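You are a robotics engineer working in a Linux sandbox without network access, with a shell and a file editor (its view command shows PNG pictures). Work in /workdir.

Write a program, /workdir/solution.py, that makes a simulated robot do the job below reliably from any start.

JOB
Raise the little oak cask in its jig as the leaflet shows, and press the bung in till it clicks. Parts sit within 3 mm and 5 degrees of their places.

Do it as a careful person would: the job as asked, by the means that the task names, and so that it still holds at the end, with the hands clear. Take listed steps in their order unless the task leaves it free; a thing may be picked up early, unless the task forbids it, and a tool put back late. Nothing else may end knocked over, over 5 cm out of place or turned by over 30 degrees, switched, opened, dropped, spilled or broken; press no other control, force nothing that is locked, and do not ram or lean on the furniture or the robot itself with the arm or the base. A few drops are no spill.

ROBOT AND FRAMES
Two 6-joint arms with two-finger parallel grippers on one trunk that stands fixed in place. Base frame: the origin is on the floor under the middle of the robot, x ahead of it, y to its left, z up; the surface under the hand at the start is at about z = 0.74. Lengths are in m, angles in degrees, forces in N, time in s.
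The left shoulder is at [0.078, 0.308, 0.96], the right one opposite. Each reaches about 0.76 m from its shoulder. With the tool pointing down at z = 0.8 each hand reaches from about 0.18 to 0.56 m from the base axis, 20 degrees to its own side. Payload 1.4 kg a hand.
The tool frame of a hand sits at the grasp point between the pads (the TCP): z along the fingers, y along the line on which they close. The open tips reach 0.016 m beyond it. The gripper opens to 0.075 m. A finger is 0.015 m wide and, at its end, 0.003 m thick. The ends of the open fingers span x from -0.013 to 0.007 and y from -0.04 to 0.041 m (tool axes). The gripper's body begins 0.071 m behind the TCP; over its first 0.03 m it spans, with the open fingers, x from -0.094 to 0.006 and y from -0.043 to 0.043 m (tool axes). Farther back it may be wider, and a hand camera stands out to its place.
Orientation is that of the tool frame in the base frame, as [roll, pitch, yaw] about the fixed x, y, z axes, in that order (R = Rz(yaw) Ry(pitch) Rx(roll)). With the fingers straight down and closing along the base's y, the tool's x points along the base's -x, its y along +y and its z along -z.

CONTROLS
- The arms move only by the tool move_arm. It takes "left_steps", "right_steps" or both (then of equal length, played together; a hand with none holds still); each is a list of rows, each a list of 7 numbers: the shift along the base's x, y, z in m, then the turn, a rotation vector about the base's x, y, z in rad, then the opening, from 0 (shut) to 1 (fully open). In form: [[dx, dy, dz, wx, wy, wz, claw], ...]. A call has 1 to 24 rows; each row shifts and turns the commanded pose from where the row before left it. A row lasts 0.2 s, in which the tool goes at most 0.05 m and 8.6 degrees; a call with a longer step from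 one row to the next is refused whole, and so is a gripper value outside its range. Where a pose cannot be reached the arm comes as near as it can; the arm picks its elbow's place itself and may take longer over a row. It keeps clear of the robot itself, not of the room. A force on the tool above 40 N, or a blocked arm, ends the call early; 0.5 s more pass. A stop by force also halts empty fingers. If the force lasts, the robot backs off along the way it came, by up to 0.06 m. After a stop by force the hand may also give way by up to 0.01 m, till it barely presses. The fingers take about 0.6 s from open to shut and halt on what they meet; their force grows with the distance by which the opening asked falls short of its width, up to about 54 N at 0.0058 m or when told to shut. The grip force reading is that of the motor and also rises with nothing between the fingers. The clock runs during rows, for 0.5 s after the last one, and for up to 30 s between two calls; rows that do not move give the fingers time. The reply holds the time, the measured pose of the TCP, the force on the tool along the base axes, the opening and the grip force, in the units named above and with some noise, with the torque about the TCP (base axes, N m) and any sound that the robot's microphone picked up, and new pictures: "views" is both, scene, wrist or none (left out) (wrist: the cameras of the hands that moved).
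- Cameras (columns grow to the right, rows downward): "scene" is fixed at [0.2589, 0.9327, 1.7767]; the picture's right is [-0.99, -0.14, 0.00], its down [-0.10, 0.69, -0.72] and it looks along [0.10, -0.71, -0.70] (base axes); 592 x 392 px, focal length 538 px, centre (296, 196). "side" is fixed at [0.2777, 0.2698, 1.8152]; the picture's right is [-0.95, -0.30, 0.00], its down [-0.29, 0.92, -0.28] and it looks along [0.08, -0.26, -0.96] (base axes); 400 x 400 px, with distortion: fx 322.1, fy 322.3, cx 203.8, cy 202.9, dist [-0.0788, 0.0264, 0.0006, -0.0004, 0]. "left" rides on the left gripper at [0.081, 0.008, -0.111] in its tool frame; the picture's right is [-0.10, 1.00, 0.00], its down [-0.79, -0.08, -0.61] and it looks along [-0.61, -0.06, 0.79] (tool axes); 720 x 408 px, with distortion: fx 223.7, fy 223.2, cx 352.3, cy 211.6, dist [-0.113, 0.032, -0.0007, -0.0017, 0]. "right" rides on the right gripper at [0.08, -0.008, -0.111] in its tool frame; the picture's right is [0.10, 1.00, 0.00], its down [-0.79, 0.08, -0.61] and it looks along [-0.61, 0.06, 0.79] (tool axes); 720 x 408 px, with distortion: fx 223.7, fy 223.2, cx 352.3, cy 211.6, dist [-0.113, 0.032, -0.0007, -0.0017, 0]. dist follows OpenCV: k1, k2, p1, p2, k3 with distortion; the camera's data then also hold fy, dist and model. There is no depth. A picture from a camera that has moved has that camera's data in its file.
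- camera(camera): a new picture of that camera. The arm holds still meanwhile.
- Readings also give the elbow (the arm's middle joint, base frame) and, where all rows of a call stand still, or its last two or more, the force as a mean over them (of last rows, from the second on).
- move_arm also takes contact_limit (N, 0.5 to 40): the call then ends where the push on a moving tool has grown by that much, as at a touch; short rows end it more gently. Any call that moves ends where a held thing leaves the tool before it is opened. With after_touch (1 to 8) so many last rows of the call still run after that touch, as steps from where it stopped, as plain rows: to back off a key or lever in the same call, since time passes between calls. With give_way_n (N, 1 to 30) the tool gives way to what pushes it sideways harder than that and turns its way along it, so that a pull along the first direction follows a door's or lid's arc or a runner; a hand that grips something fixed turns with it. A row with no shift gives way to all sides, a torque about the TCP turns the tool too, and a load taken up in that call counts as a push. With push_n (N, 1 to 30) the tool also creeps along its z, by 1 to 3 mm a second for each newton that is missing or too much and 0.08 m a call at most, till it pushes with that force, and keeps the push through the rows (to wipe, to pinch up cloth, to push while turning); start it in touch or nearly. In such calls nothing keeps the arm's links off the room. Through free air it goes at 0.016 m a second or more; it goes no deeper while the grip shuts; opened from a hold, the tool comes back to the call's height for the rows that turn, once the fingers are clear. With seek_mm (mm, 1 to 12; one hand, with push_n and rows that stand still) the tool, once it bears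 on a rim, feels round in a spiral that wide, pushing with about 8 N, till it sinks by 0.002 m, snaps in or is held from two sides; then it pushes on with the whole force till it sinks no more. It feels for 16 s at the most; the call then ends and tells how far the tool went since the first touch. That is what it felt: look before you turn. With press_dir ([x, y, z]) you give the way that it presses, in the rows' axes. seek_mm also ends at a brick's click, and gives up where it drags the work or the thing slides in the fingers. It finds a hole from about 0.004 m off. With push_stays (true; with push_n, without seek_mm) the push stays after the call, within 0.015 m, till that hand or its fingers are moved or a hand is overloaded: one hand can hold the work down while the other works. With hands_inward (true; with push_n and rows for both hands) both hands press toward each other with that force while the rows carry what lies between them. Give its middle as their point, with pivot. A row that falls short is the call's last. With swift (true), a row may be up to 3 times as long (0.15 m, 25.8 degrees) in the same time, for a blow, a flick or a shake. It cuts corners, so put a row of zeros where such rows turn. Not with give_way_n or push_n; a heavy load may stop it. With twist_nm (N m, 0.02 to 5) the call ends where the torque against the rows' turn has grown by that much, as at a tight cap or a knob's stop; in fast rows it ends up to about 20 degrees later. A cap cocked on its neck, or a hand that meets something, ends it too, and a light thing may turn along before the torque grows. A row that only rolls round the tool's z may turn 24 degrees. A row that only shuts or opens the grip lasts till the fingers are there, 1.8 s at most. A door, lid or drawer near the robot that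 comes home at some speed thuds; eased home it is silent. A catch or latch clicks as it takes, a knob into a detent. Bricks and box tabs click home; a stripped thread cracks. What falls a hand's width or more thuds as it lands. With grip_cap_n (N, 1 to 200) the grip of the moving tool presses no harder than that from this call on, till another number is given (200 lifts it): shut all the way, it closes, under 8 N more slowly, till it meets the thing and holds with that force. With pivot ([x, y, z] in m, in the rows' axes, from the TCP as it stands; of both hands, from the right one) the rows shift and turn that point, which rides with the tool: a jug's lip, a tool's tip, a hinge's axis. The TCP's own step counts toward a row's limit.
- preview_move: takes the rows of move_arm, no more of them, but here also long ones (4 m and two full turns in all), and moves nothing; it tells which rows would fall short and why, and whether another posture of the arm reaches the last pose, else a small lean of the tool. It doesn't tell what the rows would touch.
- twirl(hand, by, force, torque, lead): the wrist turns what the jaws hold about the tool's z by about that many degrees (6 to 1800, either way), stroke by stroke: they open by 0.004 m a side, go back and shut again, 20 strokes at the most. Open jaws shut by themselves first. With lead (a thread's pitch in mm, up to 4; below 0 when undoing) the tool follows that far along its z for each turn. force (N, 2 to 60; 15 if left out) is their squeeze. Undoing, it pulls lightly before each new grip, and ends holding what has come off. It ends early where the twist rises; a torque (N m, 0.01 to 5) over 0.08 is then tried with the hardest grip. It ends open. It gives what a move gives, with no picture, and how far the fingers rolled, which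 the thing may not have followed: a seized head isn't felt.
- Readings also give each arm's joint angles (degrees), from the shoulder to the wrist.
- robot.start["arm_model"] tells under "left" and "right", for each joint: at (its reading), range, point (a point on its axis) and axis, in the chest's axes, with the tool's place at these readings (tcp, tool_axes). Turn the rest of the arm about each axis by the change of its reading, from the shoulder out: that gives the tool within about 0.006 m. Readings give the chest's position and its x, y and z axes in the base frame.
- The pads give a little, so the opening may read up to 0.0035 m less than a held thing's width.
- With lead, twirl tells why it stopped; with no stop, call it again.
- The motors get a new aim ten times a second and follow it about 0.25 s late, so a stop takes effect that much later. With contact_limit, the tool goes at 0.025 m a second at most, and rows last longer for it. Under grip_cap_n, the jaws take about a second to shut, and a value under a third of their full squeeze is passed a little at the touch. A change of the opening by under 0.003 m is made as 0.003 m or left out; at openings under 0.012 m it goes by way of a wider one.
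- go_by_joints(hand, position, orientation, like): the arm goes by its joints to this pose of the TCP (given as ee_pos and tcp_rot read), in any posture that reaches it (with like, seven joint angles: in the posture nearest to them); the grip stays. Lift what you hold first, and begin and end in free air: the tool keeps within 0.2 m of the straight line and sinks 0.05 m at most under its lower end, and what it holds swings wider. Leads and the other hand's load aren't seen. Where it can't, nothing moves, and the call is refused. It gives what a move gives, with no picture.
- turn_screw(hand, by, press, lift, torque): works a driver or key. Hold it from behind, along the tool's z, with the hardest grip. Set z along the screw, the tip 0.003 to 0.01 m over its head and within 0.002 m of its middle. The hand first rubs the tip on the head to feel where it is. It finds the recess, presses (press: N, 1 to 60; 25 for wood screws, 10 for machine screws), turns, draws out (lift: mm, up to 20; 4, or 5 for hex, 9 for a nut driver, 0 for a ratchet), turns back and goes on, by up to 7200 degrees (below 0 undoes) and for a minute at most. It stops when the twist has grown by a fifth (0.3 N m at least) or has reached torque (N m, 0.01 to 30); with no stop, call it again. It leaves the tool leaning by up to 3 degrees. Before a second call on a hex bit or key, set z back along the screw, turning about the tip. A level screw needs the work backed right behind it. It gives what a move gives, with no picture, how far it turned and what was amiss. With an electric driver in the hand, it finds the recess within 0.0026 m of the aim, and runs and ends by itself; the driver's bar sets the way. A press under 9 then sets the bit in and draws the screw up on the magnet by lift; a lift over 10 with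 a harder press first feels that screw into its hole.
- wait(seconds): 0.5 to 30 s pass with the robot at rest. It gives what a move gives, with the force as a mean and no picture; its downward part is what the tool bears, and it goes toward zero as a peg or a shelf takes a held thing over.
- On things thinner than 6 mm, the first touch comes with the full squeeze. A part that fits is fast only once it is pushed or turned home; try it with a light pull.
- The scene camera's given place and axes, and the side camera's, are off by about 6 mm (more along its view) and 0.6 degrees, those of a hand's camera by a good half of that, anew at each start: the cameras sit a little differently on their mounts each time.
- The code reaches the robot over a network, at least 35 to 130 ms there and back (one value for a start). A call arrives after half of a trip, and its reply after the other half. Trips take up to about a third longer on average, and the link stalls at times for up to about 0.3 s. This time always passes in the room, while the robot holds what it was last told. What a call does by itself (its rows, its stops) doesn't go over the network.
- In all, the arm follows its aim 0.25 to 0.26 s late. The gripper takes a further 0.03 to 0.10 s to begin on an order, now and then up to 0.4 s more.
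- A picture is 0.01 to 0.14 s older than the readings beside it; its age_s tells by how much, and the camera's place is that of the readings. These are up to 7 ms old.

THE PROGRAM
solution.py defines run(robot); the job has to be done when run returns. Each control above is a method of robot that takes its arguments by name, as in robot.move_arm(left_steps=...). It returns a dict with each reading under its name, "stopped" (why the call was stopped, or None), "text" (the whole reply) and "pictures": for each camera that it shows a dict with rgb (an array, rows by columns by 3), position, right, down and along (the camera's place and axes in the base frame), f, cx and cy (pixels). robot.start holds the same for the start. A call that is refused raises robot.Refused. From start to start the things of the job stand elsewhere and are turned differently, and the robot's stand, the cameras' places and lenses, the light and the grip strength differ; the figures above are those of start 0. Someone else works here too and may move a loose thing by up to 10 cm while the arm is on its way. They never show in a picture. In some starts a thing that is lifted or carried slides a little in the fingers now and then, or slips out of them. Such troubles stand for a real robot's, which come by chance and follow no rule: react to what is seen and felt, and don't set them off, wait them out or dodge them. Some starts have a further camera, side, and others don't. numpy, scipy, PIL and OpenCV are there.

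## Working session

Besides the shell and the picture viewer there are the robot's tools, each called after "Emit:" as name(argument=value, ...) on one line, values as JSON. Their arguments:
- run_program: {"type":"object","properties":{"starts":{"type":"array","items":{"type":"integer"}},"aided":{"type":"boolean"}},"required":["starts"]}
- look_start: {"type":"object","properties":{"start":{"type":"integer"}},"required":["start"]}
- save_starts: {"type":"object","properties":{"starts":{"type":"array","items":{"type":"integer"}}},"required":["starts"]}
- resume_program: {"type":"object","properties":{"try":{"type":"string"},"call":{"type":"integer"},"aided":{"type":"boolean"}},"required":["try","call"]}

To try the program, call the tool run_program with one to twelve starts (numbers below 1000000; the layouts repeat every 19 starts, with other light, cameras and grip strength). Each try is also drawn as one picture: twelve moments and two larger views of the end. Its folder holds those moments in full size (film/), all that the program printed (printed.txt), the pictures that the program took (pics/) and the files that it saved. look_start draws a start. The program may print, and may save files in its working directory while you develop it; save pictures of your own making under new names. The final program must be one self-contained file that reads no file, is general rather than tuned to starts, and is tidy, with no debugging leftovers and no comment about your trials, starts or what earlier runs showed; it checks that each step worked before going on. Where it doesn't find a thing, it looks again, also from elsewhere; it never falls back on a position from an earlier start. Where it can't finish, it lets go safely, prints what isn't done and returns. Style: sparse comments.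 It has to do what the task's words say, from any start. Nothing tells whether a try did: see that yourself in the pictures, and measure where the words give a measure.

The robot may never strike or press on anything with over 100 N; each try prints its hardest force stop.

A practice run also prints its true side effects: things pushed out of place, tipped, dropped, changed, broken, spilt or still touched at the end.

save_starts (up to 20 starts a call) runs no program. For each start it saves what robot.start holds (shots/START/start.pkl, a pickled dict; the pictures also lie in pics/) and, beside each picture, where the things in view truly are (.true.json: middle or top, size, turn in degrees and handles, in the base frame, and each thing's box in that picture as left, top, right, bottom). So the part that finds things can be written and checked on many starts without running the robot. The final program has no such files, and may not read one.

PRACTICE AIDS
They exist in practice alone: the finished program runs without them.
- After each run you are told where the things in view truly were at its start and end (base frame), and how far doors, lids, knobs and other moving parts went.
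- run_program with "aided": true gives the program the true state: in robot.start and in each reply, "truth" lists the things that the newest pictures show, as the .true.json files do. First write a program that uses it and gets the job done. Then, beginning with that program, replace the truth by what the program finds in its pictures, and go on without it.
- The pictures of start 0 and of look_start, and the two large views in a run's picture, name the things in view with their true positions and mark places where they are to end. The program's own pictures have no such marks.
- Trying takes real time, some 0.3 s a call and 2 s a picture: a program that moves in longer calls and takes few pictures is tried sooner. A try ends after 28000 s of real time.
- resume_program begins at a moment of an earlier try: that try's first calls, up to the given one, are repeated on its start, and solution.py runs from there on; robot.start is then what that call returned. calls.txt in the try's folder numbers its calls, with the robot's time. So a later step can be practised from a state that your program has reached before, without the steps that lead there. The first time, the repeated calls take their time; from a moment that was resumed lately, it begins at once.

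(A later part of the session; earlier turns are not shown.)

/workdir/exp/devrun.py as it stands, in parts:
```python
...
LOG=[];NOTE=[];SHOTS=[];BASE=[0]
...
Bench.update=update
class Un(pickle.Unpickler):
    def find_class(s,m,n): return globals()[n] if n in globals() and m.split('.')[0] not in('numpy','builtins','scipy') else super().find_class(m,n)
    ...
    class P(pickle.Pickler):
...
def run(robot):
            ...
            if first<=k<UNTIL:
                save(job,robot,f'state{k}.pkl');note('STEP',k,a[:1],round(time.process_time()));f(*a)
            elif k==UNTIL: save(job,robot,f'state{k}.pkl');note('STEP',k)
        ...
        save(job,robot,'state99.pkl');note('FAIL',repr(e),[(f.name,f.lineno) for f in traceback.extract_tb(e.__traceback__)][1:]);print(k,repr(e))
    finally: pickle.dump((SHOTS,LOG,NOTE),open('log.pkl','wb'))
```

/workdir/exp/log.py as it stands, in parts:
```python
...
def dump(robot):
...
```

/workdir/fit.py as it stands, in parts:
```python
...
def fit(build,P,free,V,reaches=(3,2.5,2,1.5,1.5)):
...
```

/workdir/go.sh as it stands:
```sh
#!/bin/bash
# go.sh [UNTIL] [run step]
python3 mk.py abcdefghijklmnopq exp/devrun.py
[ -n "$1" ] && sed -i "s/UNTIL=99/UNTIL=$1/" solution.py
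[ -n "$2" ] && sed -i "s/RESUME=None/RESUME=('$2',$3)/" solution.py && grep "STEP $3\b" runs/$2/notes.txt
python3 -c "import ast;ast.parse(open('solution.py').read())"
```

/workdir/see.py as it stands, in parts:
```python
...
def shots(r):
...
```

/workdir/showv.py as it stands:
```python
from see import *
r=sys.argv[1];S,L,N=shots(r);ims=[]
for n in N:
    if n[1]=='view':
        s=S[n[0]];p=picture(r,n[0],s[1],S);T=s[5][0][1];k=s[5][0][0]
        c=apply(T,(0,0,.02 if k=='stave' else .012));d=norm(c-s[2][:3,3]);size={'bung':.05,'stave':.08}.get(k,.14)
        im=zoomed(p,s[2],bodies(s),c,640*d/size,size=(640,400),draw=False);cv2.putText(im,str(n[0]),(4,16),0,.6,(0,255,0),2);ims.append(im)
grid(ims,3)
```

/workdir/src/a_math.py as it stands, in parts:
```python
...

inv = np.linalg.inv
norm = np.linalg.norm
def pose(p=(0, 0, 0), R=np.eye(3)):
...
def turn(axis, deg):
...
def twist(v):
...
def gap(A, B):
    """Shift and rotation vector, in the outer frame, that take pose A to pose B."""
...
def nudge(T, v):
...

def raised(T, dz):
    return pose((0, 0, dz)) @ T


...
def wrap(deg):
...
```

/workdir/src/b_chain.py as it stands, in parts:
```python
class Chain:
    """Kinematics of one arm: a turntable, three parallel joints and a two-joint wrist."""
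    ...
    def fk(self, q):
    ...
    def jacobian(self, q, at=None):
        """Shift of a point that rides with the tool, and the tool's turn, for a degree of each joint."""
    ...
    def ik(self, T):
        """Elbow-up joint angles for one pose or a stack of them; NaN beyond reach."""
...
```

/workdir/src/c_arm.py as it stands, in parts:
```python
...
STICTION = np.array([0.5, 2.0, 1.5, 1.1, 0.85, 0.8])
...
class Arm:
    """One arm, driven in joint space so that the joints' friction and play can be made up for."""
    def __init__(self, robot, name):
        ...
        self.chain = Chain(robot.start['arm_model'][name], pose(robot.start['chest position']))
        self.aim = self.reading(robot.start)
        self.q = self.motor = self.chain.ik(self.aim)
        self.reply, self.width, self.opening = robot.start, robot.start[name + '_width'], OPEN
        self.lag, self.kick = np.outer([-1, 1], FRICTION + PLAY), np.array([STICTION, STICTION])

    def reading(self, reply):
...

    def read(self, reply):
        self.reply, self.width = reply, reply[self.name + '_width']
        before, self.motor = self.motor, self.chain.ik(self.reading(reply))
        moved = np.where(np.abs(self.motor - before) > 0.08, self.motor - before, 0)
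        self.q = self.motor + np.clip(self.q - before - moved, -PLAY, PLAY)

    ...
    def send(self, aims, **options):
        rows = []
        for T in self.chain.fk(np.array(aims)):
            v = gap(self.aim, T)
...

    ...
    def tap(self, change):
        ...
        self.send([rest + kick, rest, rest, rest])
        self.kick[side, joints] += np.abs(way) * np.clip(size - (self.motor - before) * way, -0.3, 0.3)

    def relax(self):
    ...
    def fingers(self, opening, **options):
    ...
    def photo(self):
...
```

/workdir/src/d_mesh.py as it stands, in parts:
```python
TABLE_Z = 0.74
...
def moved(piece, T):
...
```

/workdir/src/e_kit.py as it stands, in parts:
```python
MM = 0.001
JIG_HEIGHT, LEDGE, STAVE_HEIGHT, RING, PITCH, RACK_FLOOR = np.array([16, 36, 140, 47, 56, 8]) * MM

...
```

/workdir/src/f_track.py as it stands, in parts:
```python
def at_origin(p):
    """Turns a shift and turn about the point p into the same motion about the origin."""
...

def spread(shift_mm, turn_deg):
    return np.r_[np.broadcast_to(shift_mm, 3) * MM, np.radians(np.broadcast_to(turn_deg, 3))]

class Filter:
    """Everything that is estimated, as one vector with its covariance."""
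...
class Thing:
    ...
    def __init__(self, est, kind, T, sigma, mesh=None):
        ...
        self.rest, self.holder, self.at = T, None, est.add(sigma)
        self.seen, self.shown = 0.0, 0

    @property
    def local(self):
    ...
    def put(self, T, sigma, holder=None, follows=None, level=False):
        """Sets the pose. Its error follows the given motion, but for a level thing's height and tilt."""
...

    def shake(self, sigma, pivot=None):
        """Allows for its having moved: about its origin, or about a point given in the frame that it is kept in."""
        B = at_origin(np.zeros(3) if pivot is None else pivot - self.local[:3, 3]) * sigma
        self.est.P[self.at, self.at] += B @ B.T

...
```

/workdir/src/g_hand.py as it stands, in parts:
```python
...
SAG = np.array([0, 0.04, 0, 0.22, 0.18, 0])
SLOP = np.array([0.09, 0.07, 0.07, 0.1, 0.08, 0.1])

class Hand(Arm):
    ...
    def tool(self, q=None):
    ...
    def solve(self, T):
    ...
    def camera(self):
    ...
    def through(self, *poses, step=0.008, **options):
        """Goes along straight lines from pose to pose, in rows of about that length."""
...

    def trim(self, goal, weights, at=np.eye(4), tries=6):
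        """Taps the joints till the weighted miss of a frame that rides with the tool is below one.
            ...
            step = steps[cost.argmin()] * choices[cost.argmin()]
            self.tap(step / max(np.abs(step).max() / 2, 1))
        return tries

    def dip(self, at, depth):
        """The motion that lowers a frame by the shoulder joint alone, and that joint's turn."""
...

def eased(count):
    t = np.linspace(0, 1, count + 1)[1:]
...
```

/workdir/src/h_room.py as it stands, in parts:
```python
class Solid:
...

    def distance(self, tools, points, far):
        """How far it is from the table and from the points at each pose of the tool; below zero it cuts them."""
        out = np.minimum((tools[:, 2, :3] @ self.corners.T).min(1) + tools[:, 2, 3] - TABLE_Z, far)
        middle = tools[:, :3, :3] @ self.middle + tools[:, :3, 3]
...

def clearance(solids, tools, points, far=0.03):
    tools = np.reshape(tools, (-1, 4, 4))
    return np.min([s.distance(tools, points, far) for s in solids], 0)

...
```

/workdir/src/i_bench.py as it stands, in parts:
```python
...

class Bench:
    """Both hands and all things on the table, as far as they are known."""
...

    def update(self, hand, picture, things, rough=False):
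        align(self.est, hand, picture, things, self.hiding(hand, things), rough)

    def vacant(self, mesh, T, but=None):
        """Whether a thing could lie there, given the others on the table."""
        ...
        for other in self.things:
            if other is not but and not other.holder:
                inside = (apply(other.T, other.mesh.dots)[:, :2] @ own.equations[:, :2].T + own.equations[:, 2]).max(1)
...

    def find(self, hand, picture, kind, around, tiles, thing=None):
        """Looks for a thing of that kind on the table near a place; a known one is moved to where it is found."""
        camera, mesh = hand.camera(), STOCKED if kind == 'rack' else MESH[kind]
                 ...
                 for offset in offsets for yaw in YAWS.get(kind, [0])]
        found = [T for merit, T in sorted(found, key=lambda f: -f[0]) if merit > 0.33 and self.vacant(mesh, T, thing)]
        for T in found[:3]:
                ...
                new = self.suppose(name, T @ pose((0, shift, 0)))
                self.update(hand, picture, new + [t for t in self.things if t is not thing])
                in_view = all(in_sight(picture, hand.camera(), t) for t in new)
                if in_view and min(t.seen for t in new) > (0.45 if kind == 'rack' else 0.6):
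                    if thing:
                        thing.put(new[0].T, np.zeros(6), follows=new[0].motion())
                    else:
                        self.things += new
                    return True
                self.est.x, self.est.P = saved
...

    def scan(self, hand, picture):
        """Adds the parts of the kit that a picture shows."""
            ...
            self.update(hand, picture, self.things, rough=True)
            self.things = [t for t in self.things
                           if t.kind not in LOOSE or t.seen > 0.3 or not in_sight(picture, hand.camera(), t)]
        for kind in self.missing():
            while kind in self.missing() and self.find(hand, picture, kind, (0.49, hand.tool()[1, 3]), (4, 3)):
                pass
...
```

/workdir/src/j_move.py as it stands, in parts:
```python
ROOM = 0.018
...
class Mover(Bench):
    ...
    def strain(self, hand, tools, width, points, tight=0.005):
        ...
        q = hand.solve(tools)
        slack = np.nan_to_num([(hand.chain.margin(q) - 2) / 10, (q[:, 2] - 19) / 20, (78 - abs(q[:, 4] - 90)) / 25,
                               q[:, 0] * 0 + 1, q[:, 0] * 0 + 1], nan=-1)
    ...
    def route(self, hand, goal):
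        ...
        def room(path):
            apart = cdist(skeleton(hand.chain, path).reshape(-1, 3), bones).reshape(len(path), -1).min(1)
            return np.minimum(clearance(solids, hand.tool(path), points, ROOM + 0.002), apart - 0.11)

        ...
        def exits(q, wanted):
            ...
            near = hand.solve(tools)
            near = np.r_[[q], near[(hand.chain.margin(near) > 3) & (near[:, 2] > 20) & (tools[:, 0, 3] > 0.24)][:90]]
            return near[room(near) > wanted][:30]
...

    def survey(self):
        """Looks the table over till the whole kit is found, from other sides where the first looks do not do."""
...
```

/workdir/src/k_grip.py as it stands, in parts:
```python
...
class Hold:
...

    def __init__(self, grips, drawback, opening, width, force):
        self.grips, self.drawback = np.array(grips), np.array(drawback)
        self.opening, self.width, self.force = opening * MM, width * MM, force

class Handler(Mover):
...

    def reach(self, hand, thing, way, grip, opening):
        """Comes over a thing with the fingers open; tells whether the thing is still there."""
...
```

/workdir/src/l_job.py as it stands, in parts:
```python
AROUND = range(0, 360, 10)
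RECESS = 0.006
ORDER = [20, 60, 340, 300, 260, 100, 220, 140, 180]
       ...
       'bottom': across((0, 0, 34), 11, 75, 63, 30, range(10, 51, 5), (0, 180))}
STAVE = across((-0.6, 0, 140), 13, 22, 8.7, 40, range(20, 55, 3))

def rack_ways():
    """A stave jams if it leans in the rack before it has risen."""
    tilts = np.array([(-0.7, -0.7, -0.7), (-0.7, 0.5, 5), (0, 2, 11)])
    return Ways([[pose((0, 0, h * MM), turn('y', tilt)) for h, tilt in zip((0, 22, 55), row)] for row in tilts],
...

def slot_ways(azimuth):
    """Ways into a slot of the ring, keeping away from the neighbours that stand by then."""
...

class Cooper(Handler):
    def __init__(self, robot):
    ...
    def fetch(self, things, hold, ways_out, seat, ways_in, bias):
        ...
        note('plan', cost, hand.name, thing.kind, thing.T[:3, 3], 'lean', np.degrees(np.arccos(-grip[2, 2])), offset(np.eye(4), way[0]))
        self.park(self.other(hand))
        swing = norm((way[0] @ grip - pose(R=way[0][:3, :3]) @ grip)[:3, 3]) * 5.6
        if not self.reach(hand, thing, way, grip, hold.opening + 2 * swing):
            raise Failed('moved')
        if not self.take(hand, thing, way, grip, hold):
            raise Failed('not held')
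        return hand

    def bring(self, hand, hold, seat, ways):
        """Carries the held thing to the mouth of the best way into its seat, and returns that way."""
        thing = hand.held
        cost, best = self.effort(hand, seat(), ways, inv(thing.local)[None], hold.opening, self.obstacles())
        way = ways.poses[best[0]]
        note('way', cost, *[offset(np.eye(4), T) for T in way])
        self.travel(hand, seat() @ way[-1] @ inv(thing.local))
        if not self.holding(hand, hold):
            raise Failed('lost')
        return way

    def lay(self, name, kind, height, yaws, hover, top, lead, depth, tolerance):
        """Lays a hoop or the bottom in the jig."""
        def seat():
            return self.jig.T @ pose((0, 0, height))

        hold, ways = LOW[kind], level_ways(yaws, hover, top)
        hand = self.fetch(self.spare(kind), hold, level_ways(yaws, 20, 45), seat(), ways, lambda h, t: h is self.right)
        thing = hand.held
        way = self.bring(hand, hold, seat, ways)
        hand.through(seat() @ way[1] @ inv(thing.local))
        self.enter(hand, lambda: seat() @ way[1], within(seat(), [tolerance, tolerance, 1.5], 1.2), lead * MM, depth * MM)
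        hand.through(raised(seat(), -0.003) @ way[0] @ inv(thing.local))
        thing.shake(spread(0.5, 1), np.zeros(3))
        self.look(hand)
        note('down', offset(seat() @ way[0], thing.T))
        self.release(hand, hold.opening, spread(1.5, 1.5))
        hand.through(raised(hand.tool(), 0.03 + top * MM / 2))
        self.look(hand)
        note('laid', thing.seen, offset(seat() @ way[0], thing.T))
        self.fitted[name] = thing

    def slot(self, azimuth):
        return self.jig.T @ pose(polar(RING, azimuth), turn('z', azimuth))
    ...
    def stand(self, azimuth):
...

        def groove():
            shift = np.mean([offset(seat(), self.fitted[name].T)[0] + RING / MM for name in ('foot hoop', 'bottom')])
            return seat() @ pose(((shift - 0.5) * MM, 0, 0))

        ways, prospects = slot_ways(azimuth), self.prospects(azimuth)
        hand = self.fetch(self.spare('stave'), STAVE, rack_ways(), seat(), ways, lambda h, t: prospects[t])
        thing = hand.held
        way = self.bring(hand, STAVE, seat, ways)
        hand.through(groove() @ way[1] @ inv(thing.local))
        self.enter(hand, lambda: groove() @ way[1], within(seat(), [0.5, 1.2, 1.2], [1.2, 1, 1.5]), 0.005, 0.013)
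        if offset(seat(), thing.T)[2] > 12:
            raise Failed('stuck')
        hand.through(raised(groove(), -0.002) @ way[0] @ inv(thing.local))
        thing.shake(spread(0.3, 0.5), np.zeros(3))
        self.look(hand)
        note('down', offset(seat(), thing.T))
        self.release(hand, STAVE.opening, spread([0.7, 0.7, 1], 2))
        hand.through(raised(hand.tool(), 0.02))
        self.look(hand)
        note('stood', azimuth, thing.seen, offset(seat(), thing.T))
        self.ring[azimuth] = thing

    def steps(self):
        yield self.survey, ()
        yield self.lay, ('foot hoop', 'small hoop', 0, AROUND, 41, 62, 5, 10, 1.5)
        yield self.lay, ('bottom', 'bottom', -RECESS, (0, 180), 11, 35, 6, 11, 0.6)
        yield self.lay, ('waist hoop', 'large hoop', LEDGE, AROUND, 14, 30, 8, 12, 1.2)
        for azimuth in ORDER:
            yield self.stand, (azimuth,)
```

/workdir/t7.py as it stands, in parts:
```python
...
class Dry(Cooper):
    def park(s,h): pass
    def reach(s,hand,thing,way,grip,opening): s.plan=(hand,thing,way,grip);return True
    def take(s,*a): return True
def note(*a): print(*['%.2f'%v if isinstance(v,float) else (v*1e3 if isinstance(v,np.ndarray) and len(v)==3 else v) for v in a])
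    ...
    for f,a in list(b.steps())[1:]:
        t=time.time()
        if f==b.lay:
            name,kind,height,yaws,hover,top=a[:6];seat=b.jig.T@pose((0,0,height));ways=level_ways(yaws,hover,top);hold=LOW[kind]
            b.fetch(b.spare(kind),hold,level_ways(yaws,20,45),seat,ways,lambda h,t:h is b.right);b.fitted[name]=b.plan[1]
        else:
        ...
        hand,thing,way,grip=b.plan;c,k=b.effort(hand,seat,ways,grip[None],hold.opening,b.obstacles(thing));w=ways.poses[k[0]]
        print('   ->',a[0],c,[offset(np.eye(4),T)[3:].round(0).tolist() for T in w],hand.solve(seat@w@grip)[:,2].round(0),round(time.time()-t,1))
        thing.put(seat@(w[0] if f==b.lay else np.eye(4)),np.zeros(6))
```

```bash
cd /workdir && export OMP_NUM_THREADS=1 && cp -r src src_old1 && python3 - <<'E'
s=open('src/c_arm.py').read()
s=s.replace("""        self.aim = self.reading(robot.start)
        self.q = self.motor = self.chain.ik(self.aim)
""","""        self.aim, self.misfits = self.reading(robot.start), []
        self.q = self.motor = self.angles(robot.start)
""")
s=s.replace("""    def read(self, reply):
        self.reply, self.width = reply, reply[self.name + '_width']
        before, self.motor = self.motor, self.chain.ik(self.reading(reply))
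""","""    def angles(self, reply):
        \"\"\"The motors' angles, refined by the reading of the tool's pose.\"\"\"
        q, noise = np.array(reply[self.name + '_joint angles'])[Chain.USED], spread(0.17, 0.04)
        miss, J = gap(self.chain.fk(q), self.reading(reply)), self.chain.jacobian(q) / noise[:, None]
        self.misfits.append(miss * [1, 1, 1, 0, 0, 0])
        self.bias = np.mean(self.misfits, 0)
        return q + np.linalg.solve(J.T @ J + np.eye(6) / 0.035 ** 2, J.T @ ((miss - self.bias) / noise))

    def read(self, reply):
        self.reply, self.width = reply, reply[self.name + '_width']
        before, self.motor = self.motor, self.angles(reply)
""")
s=s.replace("for T in self.chain.fk(np.array(aims)):","for T in nudge(self.chain.fk(np.array(aims)), self.bias):")
s=s.replace("""        self.kick[side, joints] += np.abs(way) * np.clip(size - (self.motor - before) * way, -0.3, 0.3)
""","""        self.kick[side, joints] += np.abs(way) * np.clip(0.7 * (size - (self.motor - before) * way), -0.2, 0.2)
        self.kick = np.clip(self.kick, 0.6 * STICTION, 1.4 * STICTION)
""")
open('src/c_arm.py','w').write(s)

s=open('src/f_track.py').read()
a=s.index('def spread');b=s.index('class Filter')
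sp=s[a:b];s=s[:a]+s[b:]
s=s.replace("""        self.seen, self.shown = 0.0, 0
""","""        self.seen, self.shown, self.fitted = 0.0, 0, False
""")
s=s.replace('''    def shake(self, sigma, pivot=None):
        """Allows for its having moved: about its origin, or about a point given in the frame that it is kept in."""
        B = at_origin(np.zeros(3) if pivot is None else pivot - self.local[:3, 3]) * sigma
''','''    def shake(self, sigma):
        """Allows for its having moved: about its origin, or while it is held about the pads and the tool's axes."""
        B = at_origin(-self.local[:3, 3] * bool(self.holder)) * sigma
''')
open('src/f_track.py','w').write(s)
s=open('src/a_math.py').read()
s=s.replace("inv = np.linalg.inv","MM = 0.001\ninv = np.linalg.inv").replace("def raised",sp+"def raised")
open('src/a_math.py','w').write(s)
s=open('src/e_kit.py').read().replace("MM = 0.001\n","");open('src/e_kit.py','w').write(s)

s=open('src/g_hand.py').read()
s=s.replace("def trim(self, goal, weights, at=np.eye(4), tries=6)","def trim(self, goal, weights, at=np.eye(4), tries=7)").replace("np.abs(step).max() / 2, 1)","np.abs(step / LONGEST_TAP).max(), 1)")
a=s.index("    def dip(");b=s.index("def eased");s=s[:a].rstrip()+"\n\n\n"+s[b:]
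s=s.replace("SLOP = np","LONGEST_TAP = np.array([1, 0.8, 0.9, 1, 1.2, 1.5])\nSLOP = np",1)
open('src/g_hand.py','w').write(s)

s=open('src/h_room.py').read()
s=s.replace("def distance(self, tools, points, far):","def distance(self, tools, points, far, floor):").replace("tools[:, 2, 3] - TABLE_Z, far)","tools[:, 2, 3] - floor, far)").replace("from the table and","from the floor and")
s=s.replace("far=0.03):","far=0.03, floor=TABLE_Z):").replace("s.distance(tools, points, far)","s.distance(tools, points, far, floor)")
open('src/h_room.py','w').write(s)

s=open('src/i_bench.py').read()
s=s.replace('''class Bench:''','''class Setback(Exception):
    """A step has not worked out, but may be tried again."""


class Bench:''')
s=s.replace('''    def update(self, hand,''','''    def watch(self, hand, *things):
        """Looks, allowing that these things, and what the hand holds, may have moved."""
        things = [t for t in (hand.held,) + things if t]
        for thing in things:
            thing.shake(spread(0.15, 0.3) if thing.holder else spread([0.4, 0.4, 0.1], 0.3))
        picture = self.look(hand)
        for thing in things:
            if thing.seen < 0.65 and thing.shown > 15:
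                self.regain(hand, picture, thing, spread([3, 0.7, 3], [2, 4, 2]) if thing.holder else spread(2, 3))
        return picture

    def regain(self, hand, picture, thing, sigma):
        """Takes it that a thing has moved by about that much, if this explains the picture better."""
        saved = self.est.x.copy(), self.est.P.copy(), thing.seen, thing.shown
        thing.shake(sigma)
        self.update(hand, picture, [thing], rough=True)
        if thing.seen < saved[2] + 0.1 or thing.shown < 0.6 * saved[3]:
            self.est.x, self.est.P, thing.seen, thing.shown = saved
        else:
            note('regained', thing.kind, saved[2], thing.seen, (self.est.x - saved[0])[thing.at] / spread(1, 1))

    def update(self, hand,''')
s=s.replace("def vacant(self, mesh, T, but=None):","def vacant(self, mesh, T):").replace("if other is not but and not other.holder:","if not other.holder:")
s=s.replace("around, tiles, thing=None):","around, tiles):").replace('''near a place; a known one is moved to where it is found."""''','''near a place."""''').replace("self.vacant(mesh, T, thing)","self.vacant(mesh, T)")
s=s.replace("new + [t for t in self.things if t is not thing]","new + self.things")
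s=s.replace("""                    if thing:
                        thing.put(new[0].T, np.zeros(6), follows=new[0].motion())
                    else:
                        self.things += new
""","""                    self.things += new
""")
s=s.replace("""            self.things = [t for t in self.things
                           if t.kind not in LOOSE or t.seen > 0.3 or not in_sight(picture, hand.camera(), t)]
""","""            self.things = [t for t in self.things if t.kind not in LOOSE or t.fitted or t.seen > 0.3
                           or not in_sight(picture, hand.camera(), t)]
""")
s=s.replace("def scan(self, hand, picture):","def scan(self, hand, picture, y):").replace("(0.49, hand.tool()[1, 3])","(0.47, y)")
open('src/i_bench.py','w').write(s)

s=open('src/j_move.py').read()
s=s.replace("(q[:, 2] - 19) / 20","(q[:, 2] - 26) / 20")
s=s.replace("            return np.minimum(clearance(solids, hand.tool(path), points, ROOM + 0.002), apart - 0.11)","            return np.minimum(clearance(solids, hand.tool(path), points, ROOM + 0.002, TABLE_Z + 0.022), apart - 0.11)")
s=s.replace("(near[:, 2] > 20)","(near[:, 2] > 26)")
a=s.index("    def survey")
s=s[:a]+'''    def inspect(self, hand, x, y, distance, turn_by, elevation):
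        self.view(hand, np.array([x, y, TABLE_Z]), distance, turn_by + 90 * (y - hand.chain.point[0, 1]), elevation)
        self.scan(hand, hand.photo(), y)

    def survey(self, thorough=True):
        """Looks the table over till the whole kit is found, from other sides where the first looks do not do."""
        for hand in self.left, self.right:
            self.park(hand)
        for turn_by, elevation, x in (0, 62, 0.45), (20, 72, 0.5), (-20, 60, 0.4), (0, 80, 0.58):
            for hand, places in (self.right, (-0.06, -0.26, -0.44)), (self.left, (0.02, 0.18, 0.33)):
                for y in places:
                    if thorough or self.missing():
                        self.inspect(hand, x, y, 0.42, turn_by, elevation)
                self.park(hand)
            thorough = False
        if self.missing():
            raise Failed('could not find: ' + ', '.join(self.missing()))

    def seek(self, hand, thing):
        """Finds a thing again that is no longer where it was."""
        self.things.remove(thing)
        for turn_by, elevation in (0, 68), (25, 60), (-25, 75):
            if self.missing():
                self.inspect(hand, *thing.T[:2, 3], 0.36, turn_by, elevation)
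        if self.missing():
            self.survey(False)
'''
open('src/j_move.py','w').write(s)

s=open('src/k_grip.py').read()
a=s.index("    def reach(")
s=s[:a]+'''    def settle(self, hand, goal, tolerance, things, rounds=3):
        """Looks and trims till the held thing, or else the tool, is at goal()."""
        for turns in range(rounds + 1):
            self.watch(hand, *things)
            if turns == rounds or not hand.trim(goal(), tolerance, hand.held.local if hand.held else np.eye(4)):
                return

    def take(self, hand, thing, way, grip, hold):
        """Grips a thing and lifts it along a way."""
        def goal():
            return thing.T @ way[0] @ grip

        hand.opening = hold.opening
        self.travel(hand, thing.T @ way[-1] @ grip)
        self.watch(hand, thing)
        for height, tolerance in (0.017, [3, 3, 5]), (0, [1.5, 1.5, hold.leeway]):
            if thing.seen < 0.4:
                hand.through(raised(goal(), 0.05))
                self.seek(hand, thing)
                raise Setback('it has been moved')
            hand.through(raised(goal(), height))
            self.settle(hand, lambda: raised(goal(), height), within(thing.T, tolerance, 2), [thing], 2)
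        seat, miss = thing.T, offset(hand.tool(), goal()) * [1, 0, 1, 0, 1, 0]
        hand.relax()
        hand.fingers(0, grip_cap_n=hold.force)
        hand.fingers(0)
        note('grip', thing.kind, miss, hand.width)
        if abs(hand.width - hold.width) > 0.0035:
            raise Failed('not held')
        hand.held = thing
        thing.put(hand.tool() @ twist(miss * spread(1, 1)) @ inv(grip), np.zeros(6), hand)
        thing.shake(spread([1.5, 0.7, 1], [1.5, 1.5, 2]))
        for T in seat @ way[1:] @ inv(thing.local):
            hand.through(T)
            if norm(gap(hand.tool(), T)[:3]) > 0.012:
                raise Failed('jammed')
        self.check(hand, hold)

    def check(self, hand, hold):
        thing = hand.held
        thing.shake(spread(0.5, 1))
        self.watch(hand)
        note('held', thing.kind, thing.seen, thing.shown, hand.width, gap(np.eye(4), inv(thing.local)) / spread(1, 1))
        if abs(hand.width - hold.width) > 0.0035 or thing.seen < 0.4:
            raise Failed('lost')

    def release(self, hand, opening, drop, sigma):
        """Lets go of the held thing, which is to fall by about that much."""
        thing = hand.held
        hand.relax()
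        hand.fingers(opening)
        T, motion = raised(thing.T, -drop), thing.motion()
        hand.held = None
        thing.put(T, sigma, follows=motion)
'''
s=s.replace("def __init__(self, grips, drawback, opening, width, force):","def __init__(self, grips, drawback, opening, width, force, leeway=1.5):").replace("self.opening, self.width, self.force = opening * MM, width * MM, force","self.opening, self.width, self.force, self.leeway = opening * MM, width * MM, force, leeway")
open('src/k_grip.py','w').write(s)

s=open('src/l_job.py').read()
s=s.replace("RECESS = 0.006","RECESS = 0.004").replace("13, 22, 8.7, 40","13, 28, 8.7, 40")
s=s.replace("tilts = np.array([(-0.7, -0.7, -0.7), (-0.7, 0.5, 5), (0, 2, 11)])","tilts = np.array([(-1.5, -1, 0), (-1.2, 1, 6), (-0.6, 2.5, 12)])")
a=s.index("def slot_ways");b=s.index("class Cooper")
s=s[:a]+'''def in_ring(out, along, up, roll=0, tilt=0):
    """A stave's pose against its slot, in mm and degrees."""
    swing = pose((-RING, 0, 0), turn('z', np.degrees(along * MM / RING)))
    return swing @ pose((RING + out * MM, 0, up * MM), turn('xy', (-roll, tilt)))


def neighbours(azimuth):
    """Whether the slots on either side are filled before this one."""
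    return [(azimuth + step) % 360 in ORDER[:ORDER.index(azimuth)] for step in (-40, 40)]


def slot_ways(azimuth):
    """Ways into a slot of the ring, keeping away from the neighbours that stand by then."""
    right, left = neighbours(azimuth)
    away, last = right - left, right and left
    sides = [-1, 0, 1] if not (right or left) else sorted({0, away})
    rolls = sorted({(s * a + 0.4 * away, s * b) for s in sides for a, b in ((0, 0), (0, 7), (2, 10), (4, 14), (6, 16))})
    tilts = [(0.3, 3), (0.3, 7)] if last else [(0, 0), (0, 6), (-1.5, -4)] + [(-3, -9)] * (not away)
    poses, drawback = [], []
    for (roll, high_roll), (tilt, high_tilt) in product(rolls, tilts):
        roll -= away * 0.36 * min(tilt, 0)
        poses.append([in_ring(0, 0, 5, roll, tilt),
                      in_ring(1 if last else -1, 3 * away, 24, roll + 0.15 * (high_roll - roll), tilt + last),
                      in_ring(4 if last else -2, 9 * away, 62, high_roll, high_tilt)])
        drawback.append((roll / 6) ** 2 + (tilt / 4) ** 2 + (abs(high_roll) + abs(high_tilt)) / 150)
    return Ways(poses, drawback)


'''+s[b:]
a=s.index("        self.park(self.other(hand))");b=s.index("    def slot(self")
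s=s[:a]+'''        self.park(self.other(hand))
        self.take(hand, thing, way, grip, hold)
        return hand

    def bring(self, hand, hold, seat, ways):
        """Carries the held thing to the mouth of the best way into its seat, and returns that way."""
        thing, way = hand.held, None
        for _ in range(3):
            cost, best = self.effort(hand, seat(), ways, inv(thing.local)[None], hold.opening, self.obstacles())
            if way is not None and cost > 0.7 * self.effort(
                    hand, seat(), Ways([way]), inv(thing.local)[None], hold.opening, self.obstacles())[0] - 0.3:
                break
            way = ways.poses[best[0]]
            note('way', cost, *[offset(np.eye(4), T) for T in way], hand.solve(seat() @ way @ inv(thing.local))[:, 2])
            self.travel(hand, seat() @ way[-1] @ inv(thing.local))
            self.check(hand, hold)
        return way

    def lay(self, name, kind, height, yaws, stairs, tolerance):
        """Lays a hoop or the bottom in the jig."""
        def seat():
            return self.jig.T @ pose((0, 0, height))

        hold, ways = LOW[kind], level_ways(yaws, *stairs[-2::-1])
        hand = self.fetch(self.spare(kind), hold, level_ways(yaws, 45), seat(), ways, lambda h, t: h is self.right)
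        thing = hand.held
        way = self.bring(hand, hold, seat, ways)
        for T in way[-2:0:-1]:
            hand.through(seat() @ T @ inv(thing.local))
            self.watch(hand)
            note('over', offset(seat() @ way[0], thing.T))
        for up in stairs[-2] - 2, stairs[-1]:
            self.settle(hand, lambda: seat() @ raised(way[0], up * MM), within(seat(), [tolerance, tolerance, 1.5], 1.2), [])
            note('stair', up, offset(seat() @ way[0], thing.T))
        self.release(hand, hold.opening, offset(seat(), thing.T)[2] * MM, spread(0.7, 1))
        hand.through(raised(hand.tool(), 0.03 + stairs[0] * MM / 2))
        self.watch(hand, thing)
        note('laid', thing.seen, offset(seat() @ way[0], thing.T))
        self.fitted[name], thing.fitted = thing, True

'''+s[b:]
a=s.index("        def groove():");b=s.index("    def steps")
s=s[:a]+'''        def groove():
            hoop, bottom = (offset(seat(), t.T)[0] + RING / MM for t in floor)
            return seat() @ in_ring(min((hoop + bottom) / 2 + 0.2, hoop + 0.5), -0.2 * wrap(azimuth) / 40, 0)

        floor = [self.fitted[name] for name in ('foot hoop', 'bottom')]
        near = list(self.fitted.values()) + [t for a, t in self.ring.items() if abs(wrap(a - azimuth)) == 40]
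        ways, prospects, away = slot_ways(azimuth), self.prospects(azimuth), -np.diff(np.array(neighbours(azimuth), int))[0]
        hand = self.fetch(self.spare('stave'), STAVE, rack_ways(), seat(), ways, lambda h, t: prospects[t])
        thing = hand.held
        way = self.bring(hand, STAVE, seat, ways)
        hand.through(groove() @ way[1] @ inv(thing.local))
        self.watch(hand, *near)
        note('over', offset(groove(), thing.T), offset(seat(), groove())[:2])
        for up, along, rounds in (15, 0.8, 3), (7, 0.8, 1), (0, 0, 2):
            self.settle(hand, lambda: groove() @ in_ring(0, along * away, up) @ way[0],
                        within(seat(), [0.5, 0.7, 1.5], [1, 0.8, 1.5]), near, rounds)
            note('stair', up, offset(groove(), thing.T), thing.seen, offset(self.jig.T, floor[1].T)[:5])
        if offset(seat(), thing.T)[2] > 12:
            raise Failed('stuck')
        self.release(hand, STAVE.opening, offset(seat(), thing.T)[2] * MM, spread([0.5, 0.5, 1], 2))
        hand.through(raised(hand.tool(), 0.022))
        self.watch(hand, thing, *near)
        note('stood', azimuth, thing.seen, offset(seat(), thing.T))
        self.ring[azimuth], thing.fitted = thing, True

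    def attempt(self, step, *arguments):
        for _ in range(4):
            try:
                return step(*arguments)
            except Setback as trouble:
                note('setback', str(trouble))
        raise Failed('too many setbacks')

'''+'''    def steps(self):
        yield self.survey, ()
        yield self.attempt, (self.lay, 'foot hoop', 'small hoop', 0, AROUND, (62, 30, 10, 2), 0.5)
        yield self.attempt, (self.lay, 'bottom', 'bottom', -RECESS, (0, 180), (35, 10, 2), 0.5)
        yield self.attempt, (self.lay, 'waist hoop', 'large hoop', LEDGE, AROUND, (30, 10, 2), 0.5)
        for azimuth in ORDER:
            yield self.attempt, (self.stand, azimuth)
'''
open('src/l_job.py','w').write(s)

s=open('exp/devrun.py').read()
s=s.replace("class Un(","""_tap=Arm.tap;TAPS=[]
def tap(self,change):
    q,m=self.q,self.motor;_tap(self,change);TAPS.append((BASE[0]+len(LOG),self.name,q,change,self.q-q,self.motor-m))
Arm.tap=tap
class Un(""").replace("note('STEP',k,a[:1],","note('STEP',k,a[1:2],").replace("finally: pickle.dump((SHOTS,LOG,NOTE),open('log.pkl','wb'))","finally: pickle.dump((SHOTS,LOG,NOTE),open('log.pkl','wb'));pickle.dump(TAPS,open('taps.pkl','wb'))")
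open('exp/devrun.py','w').write(s)
s=open('t7.py').read()
s=s.replace("    def reach(s,hand,thing,way,grip,opening): s.plan=(hand,thing,way,grip);return True\n    def take(s,*a): return True","    def take(s,hand,thing,way,grip,hold): s.plan=(hand,thing,way,grip)")
s=s.replace("        t=time.time()\n","        t=time.time();f,a=a[0],a[1:]\n").replace("name,kind,height,yaws,hover,top=a[:6]","name,kind,height,yaws,st=a[:5]").replace("level_ways(yaws,hover,top)","level_ways(yaws,*st[-2::-1])").replace("level_ways(yaws,20,45)","level_ways(yaws,45)").replace("hand.solve(seat@w@grip)[:,2].round(0)","hand.solve(seat@w@grip)[:,2].round(0),hand.solve(thing.T@way@grip)[:,2].round(0)")
open('t7.py','w').write(s)
E
python3 t7.py "[(0,0,0),(-.024,3,0)]" 2>&1 | sed 's/-0\.0/0/g;s/\.0//g' | cut -c1-150
```

```text
===== 0
plan 06 left small hoop [384. 156. 740.] lean 300 [   0.    0.    0.   -0.   -0. -140.]
   -> foot hoop [0.] [[0, 0, -160], [0, 0, -160], [0, 0, -160], [0, 0, -160]] [60. 59. 57. 53.] [137. 135.] 0.8
plan 07 left bottom [376.  26. 740.] lean 350 [  0.   0.   0.   0.   0. 180.]
   -> bottom [0.] [[0, 0, 180], [0, 0, 180], [0, 0, 180]] [48. 47. 43.] [119. 116.] 0
plan 0.11 left large hoop [423. 306. 740.] lean 300 [   0.    0.    0.   -0.   -0. -100.]
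   -> waist hoop [0.] [[0, 0, -160], [0, 0, -160], [0, 0, -160]] [59. 57. 55.] [135. 132.] 0.5
plan 1.53 left stave [510.4 316.  748. ] lean 440 [ 0.   0.   0.   0.  -1.2  0. ]
   -> 20 [0.4] [[-2, -1, 0], [-3, -1, 0], [-10, -4, 0]] [42. 43. 63.] [56. 59. 67.] 0.3
plan 0.76 right stave [510.4  92.  748. ] lean 530 [ 0.   0.   0.   0.  -1.2  0. ]
   -> 60 [0.3] [[-1, -1, 0], [-1, -2, 4], [0, -4, 11]] [46. 51. 62.] [49. 52. 60.] 0.4
plan 0.39 right stave [ 510.4 -360.   748. ] lean 410 [ 0.   0.   0.   0.  -1.2  0. ]
   -> 340 [0.] [[0, 0, 0], [0, 0, -4], [0, 0, -11]] [47. 49. 48.] [62. 65. 72.] 0.3
plan 0.28 right stave [ 510.4 -304.   748. ] lean 260 [ 0.   0.   0.   0.  -1.2  0. ]
   -> 300 [0.1] [[0, 0, 0], [1, 0, -4], [7, -1, -11]] [51. 52. 67.] [59. 62. 69.] 0.4
plan 0.36 left stave [510.4 204.  748. ] lean 470 [ 0.   0.   0.   0.  -1.5  0. ]
   -> 260 [0.] [[0, 0, 0], [0, 0, -4], [0, 0, -11]] [52. 53. 51.] [65. 62. 58.] 0.5
plan 0.26 right stave [ 510.4 -248.   748. ] lean 320 [ 0.   0.   0.   0.  -1.2  0. ]
   -> 100 [0.] [[0, 0, 0], [0, 0, 4], [0, 0, 11]] [56. 55. 47.] [62. 64. 72.] 0.5
plan 0.26 left stave [510.4 260.  748. ] lean 350 [ 0.   0.   0.   0.  -1.2  0. ]
   -> 220 [0.1] [[0, 0, 0], [0, 0, -4], [1, 6, -11]] [51. 47. 44.] [61. 63. 71.] 0.3
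plan 0.17 right stave [ 510.4 -192.   748. ] lean 380 [ 0.   0.   0.   0.  -1.5  0. ]
   -> 140 [0.] [[0, 0, 0], [0, 0, 4], [0, 0, 11]] [83. 80. 70.] [64. 61. 56.] 0.2
plan 0.20 left stave [510.4 148.  748. ] lean 380 [ 0.   0.   0.   0.  -1.5  0. ]
   -> 180 [0.1] [[0, 0, 0], [0, 1, 0], [0, 7, 0]] [46. 45. 56.] [64. 61. 56.] 0.1
===== 024
plan 0.12 left small hoop [384. 156. 740.] lean 350 [   0.    0.    0.   -0.   -0. -130.]
   -> foot hoop [0.1] [[0, 0, -160], [0, 0, -160], [0, 0, -160], [0, 0, -160]] [59. 58. 56. 53.] [135. 133.] 0.6
plan 0.11 left bottom [376.  26. 740.] lean 400 [  0.   0.   0.   0.   0. 180.]
   -> bottom [0.] [[0, 0, 180], [0, 0, 180], [0, 0, 180]] [47. 46. 43.] [119. 117.] 0
plan 0.13 left large hoop [423. 306. 740.] lean 350 [   0.    0.    0.   -0.   -0. -100.]
   -> waist hoop [0.] [[0, 0, -160], [0, 0, -160], [0, 0, -160]] [58. 57. 54.] [134. 132.] 0.7
plan 4.27 left stave [510.4 316.  748. ] lean 440 [ 0.   0.   0.   0.  -0.6  0. ]
   -> 20 [1.4] [[-4, -3, 0], [-5, -3, 0], [-14, -9, -1]] [37. 40. 72.] [43. 51. 74.] 0.2
plan 2.39 right stave [510.4  92.  748. ] lean 530 [ 0.   0.   0.   0.  -0.6  0. ]
   -> 60 [0.8] [[-3, -1, 0], [-4, -2, 4], [-10, -5, 11]] [36. 47. 73.] [30. 41. 65.] 0.3
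plan 1.17 right stave [ 510.4 -360.   748. ] lean 440 [ 0.   0.   0.   0.  -1.2  0. ]
   -> 340 [0.2] [[1, -1, 0], [1, -2, -4], [0, -4, -11]] [44. 46. 51.] [48. 52. 62.] 0.2
plan 0.71 right stave [ 510.4 -304.   748. ] lean 290 [ 0.   0.   0.   0.  -1.2  0. ]
   -> 300 [0.1] [[0, 0, 0], [1, 0, -4], [7, -1, -11]] [45. 47. 63.] [43. 47. 58.] 0.2
plan 0.61 left stave [510.4 204.  748. ] lean 500 [ 0.   0.   0.   0.  -1.2  0. ]
   -> 260 [0.] [[0, 0, 0], [0, 0, -4], [0, 0, -11]] [48. 50. 48.] [53. 56. 66.] 0.3
plan 0.47 right stave [ 510.4 -192.   748. ] lean 350 [ 0.   0.   0.   0.  -1.2  0. ]
   -> 100 [0.] [[0, 0, 0], [0, 0, 4], [0, 0, 11]] [52. 51. 43.] [50. 54. 64.] 0.2
plan 0.47 left stave [510.4 260.  748. ] lean 380 [ 0.   0.   0.   0.  -1.2  0. ]
   -> 220 [0.1] [[0, 0, 0], [1, 0, -4], [7, -1, -11]] [48. 48. 60.] [46. 50. 60.] 0.2
plan 0.23 right stave [ 510.4 -248.   748. ] lean 320 [ 0.   0.   0.   0.  -1.2  0. ]
   -> 140 [0.] [[0, 0, 0], [0, 0, 4], [0, 0, 11]] [63. 59. 45.] [47. 51. 61.] 0.1
plan 0.28 left stave [510.4 148.  748. ] lean 470 [ 0.   0.   0.   0.  -1.5  0. ]
   -> 180 [0.1] [[0, 0, 0], [0, 1, 0], [0, 3, 0]] [48. 47. 45.] [55. 52. 47.] 0
```

```bash
cd /workdir
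./go.sh
```

```text
(no output)
```

Emit:
run_program(starts=[3], aided=true)

```text
start 3: the program ran to its end; ended at 93 s after 35 calls; force stops 0; side effects: none; picture: runs/017_start3/film.png
truly, at the start (base frame, m): small hoop middle [0.41, 0.145, 0.748], turned -92.0 degrees; large hoop middle [0.382, -0.25, 0.747], turned -89.0 degrees; large hoop middle [0.421, 0.335, 0.747], turned -93.0 degrees; small hoop middle [0.382, -0.393, 0.748], turned -103.0 degrees; cask bottom middle [0.402, 0.03, 0.757], turned -89.0 degrees; oak stave middle [0.508, 0.092, 0.818], turned -90.0 degrees; oak stave middle [0.508, 0.148, 0.818], turned -90.0 degrees; oak stave middle [0.508, 0.204, 0.818], turned -90.0 degrees; oak stave middle [0.508, 0.26, 0.818], turned -90.0 degrees; oak stave middle [0.508, 0.316, 0.818], turned -90.0 degrees; oak stave middle [0.508, -0.192, 0.818], turned -90.0 degrees; oak stave middle [0.508, -0.248, 0.818], turned -90.0 degrees; oak stave middle [0.508, -0.304, 0.818], turned -90.0 degrees; oak stave middle [0.508, -0.36, 0.818], turned -90.0 degrees; cask head middle [0.401, -0.101, 0.754], turned -94.0 degrees; bung middle [0.591, -0.471, 0.754], turned -57.0 degrees
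truly, at the end (base frame, m): small hoop middle [0.41, 0.144, 0.748], turned -93.0 degrees; large hoop middle [0.382, -0.25, 0.747], turned -89.0 degrees; large hoop middle [0.421, 0.335, 0.747], turned -93.0 degrees; small hoop middle [0.382, -0.393, 0.748], turned -103.0 degrees; cask bottom middle [0.402, 0.03, 0.757], turned -89.0 degrees; oak stave middle [0.508, 0.092, 0.818], turned -90.0 degrees; oak stave middle [0.508, 0.148, 0.818], turned -90.0 degrees; oak stave middle [0.508, 0.204, 0.818], turned -90.0 degrees; oak stave middle [0.508, 0.26, 0.818], turned -90.0 degrees; oak stave middle [0.508, 0.316, 0.818], turned -90.0 degrees; oak stave middle [0.508, -0.192, 0.818], turned -90.0 degrees; oak stave middle [0.508, -0.248, 0.818], turned -90.0 degrees; oak stave middle [0.508, -0.304, 0.818], turned -90.0 degrees; oak stave middle [0.508, -0.36, 0.818], turned -90.0 degrees; cask head middle [0.401, -0.101, 0.754], turned -94.0 degrees; bung middle [0.591, -0.471, 0.754], turned -57.0 degrees
1 Halted('stopped in row 8 (left hand): the held thing left the tool; the commanded pose is now the measured one')
```

```bash
cd /workdir && export OMP_NUM_THREADS=1 && cat runs/017*/notes.txt | cut -c1-200; tail -5 runs/017*/calls.txt; cat runs/017*/printed.txt; python3 - <<'E'
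from see import *
np.set_printoptions(precision=1,linewidth=220)
S,L,N=shots('017')
for i,(k,r) in list(enumerate(L))[-7:]:
    st=np.array(k['left_steps'])
    print(i+1,len(st),(st[:,:3].sum(0)*1e3),st[0,6],{a:b for a,b in k.items() if 'steps' not in a},np.array(r['left_ee_pos'])*1e3,r['left_width'],r['left_grip_force'],np.array(r['left_ft_force']),[x for x in r if 'sound' in x])
print(r.keys())
E
python3 see.py 017 26,32 tool:0 500 2
```

```text
0 STEP 0 () 1
21 STEP 1 ('foot hoop',) 27
21 plan 0.05589 left small hoop [0.4 0.1 0.7] lean 30 [   0.    0.    0.   -0.   -0. -120.]
34 grip small hoop [-0.3 -0.   0.1  0.   0.4  0. ] 0.0012
35 FAIL Halted('stopped in row 8 (left hand): the held thing left the tool; the commanded pose is now the measured one') [('attempt', 1405), ('lay', 1342), ('fetch', 1319), ('take', 1211), ('through',
31 87.8 s move_arm
32 88.9 s move_arm
33 90.0 s move_arm
34 91.0 s move_arm
35 93.1 s move_arm
1 Halted('stopped in row 8 (left hand): the held thing left the tool; the commanded pose is now the measured one')
29 1 [0. 0. 0.] 0.29333333333333333 {'views': 'wrist'} [376.  100.1 761.4] 0.0222 0.1 [-1.2 -0.7  1.4] []
30 4 [ 7.2 -3.3  9. ] 0.29333333333333333 {} [379.2  98.8 763.5] 0.0222 0.0 [-0.2  0.1  0.6] []
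31 1 [0. 0. 0.] 0.29333333333333333 {'views': 'wrist'} [379.2  98.8 763.5] 0.0222 0.0 [ 0.2 -0.6  0.8] []
32 1 [0.2 0.2 0.4] 0.29333333333333333 {} [379.2  98.7 763.5] 0.0222 0.0 [-0.7  0.3  0.7] []
33 2 [0. 0. 0.] 0.0 {'grip_cap_n': 54} [378.9  98.4 763.5] 0.0012 54.8 [-0.3  0.   0.4] []
34 2 [0. 0. 0.] 0.0 {} [378.9  98.4 763.5] 0.0012 55.3 [-0.3  0.5  0.2] []
35 11 [ 5.7 -1.3 55.7] 0.0 {} [380.   99.4 804.5] 0.0 40.9 [-1.  -0.4 -3.3] []
dict_keys(['stopped', 'time_s', 'left_ee_pos', 'left_tcp_rot', 'left_ft_force', 'left_wrist_torque', 'left_width', 'left_grip_force', 'left_joint angles', 'left_elbow', 'right_ee_pos', 'right_tcp_rot', 'right_ft_force', 'right_wrist_torque', 'right_width', 'right_grip_force', 'right_joint angles', 'right_elbow', "left joints allow a turn about the tool's z of", 'chest position', 'chest axes', 'stopped in row 8 (left hand)', 'truth'])
```

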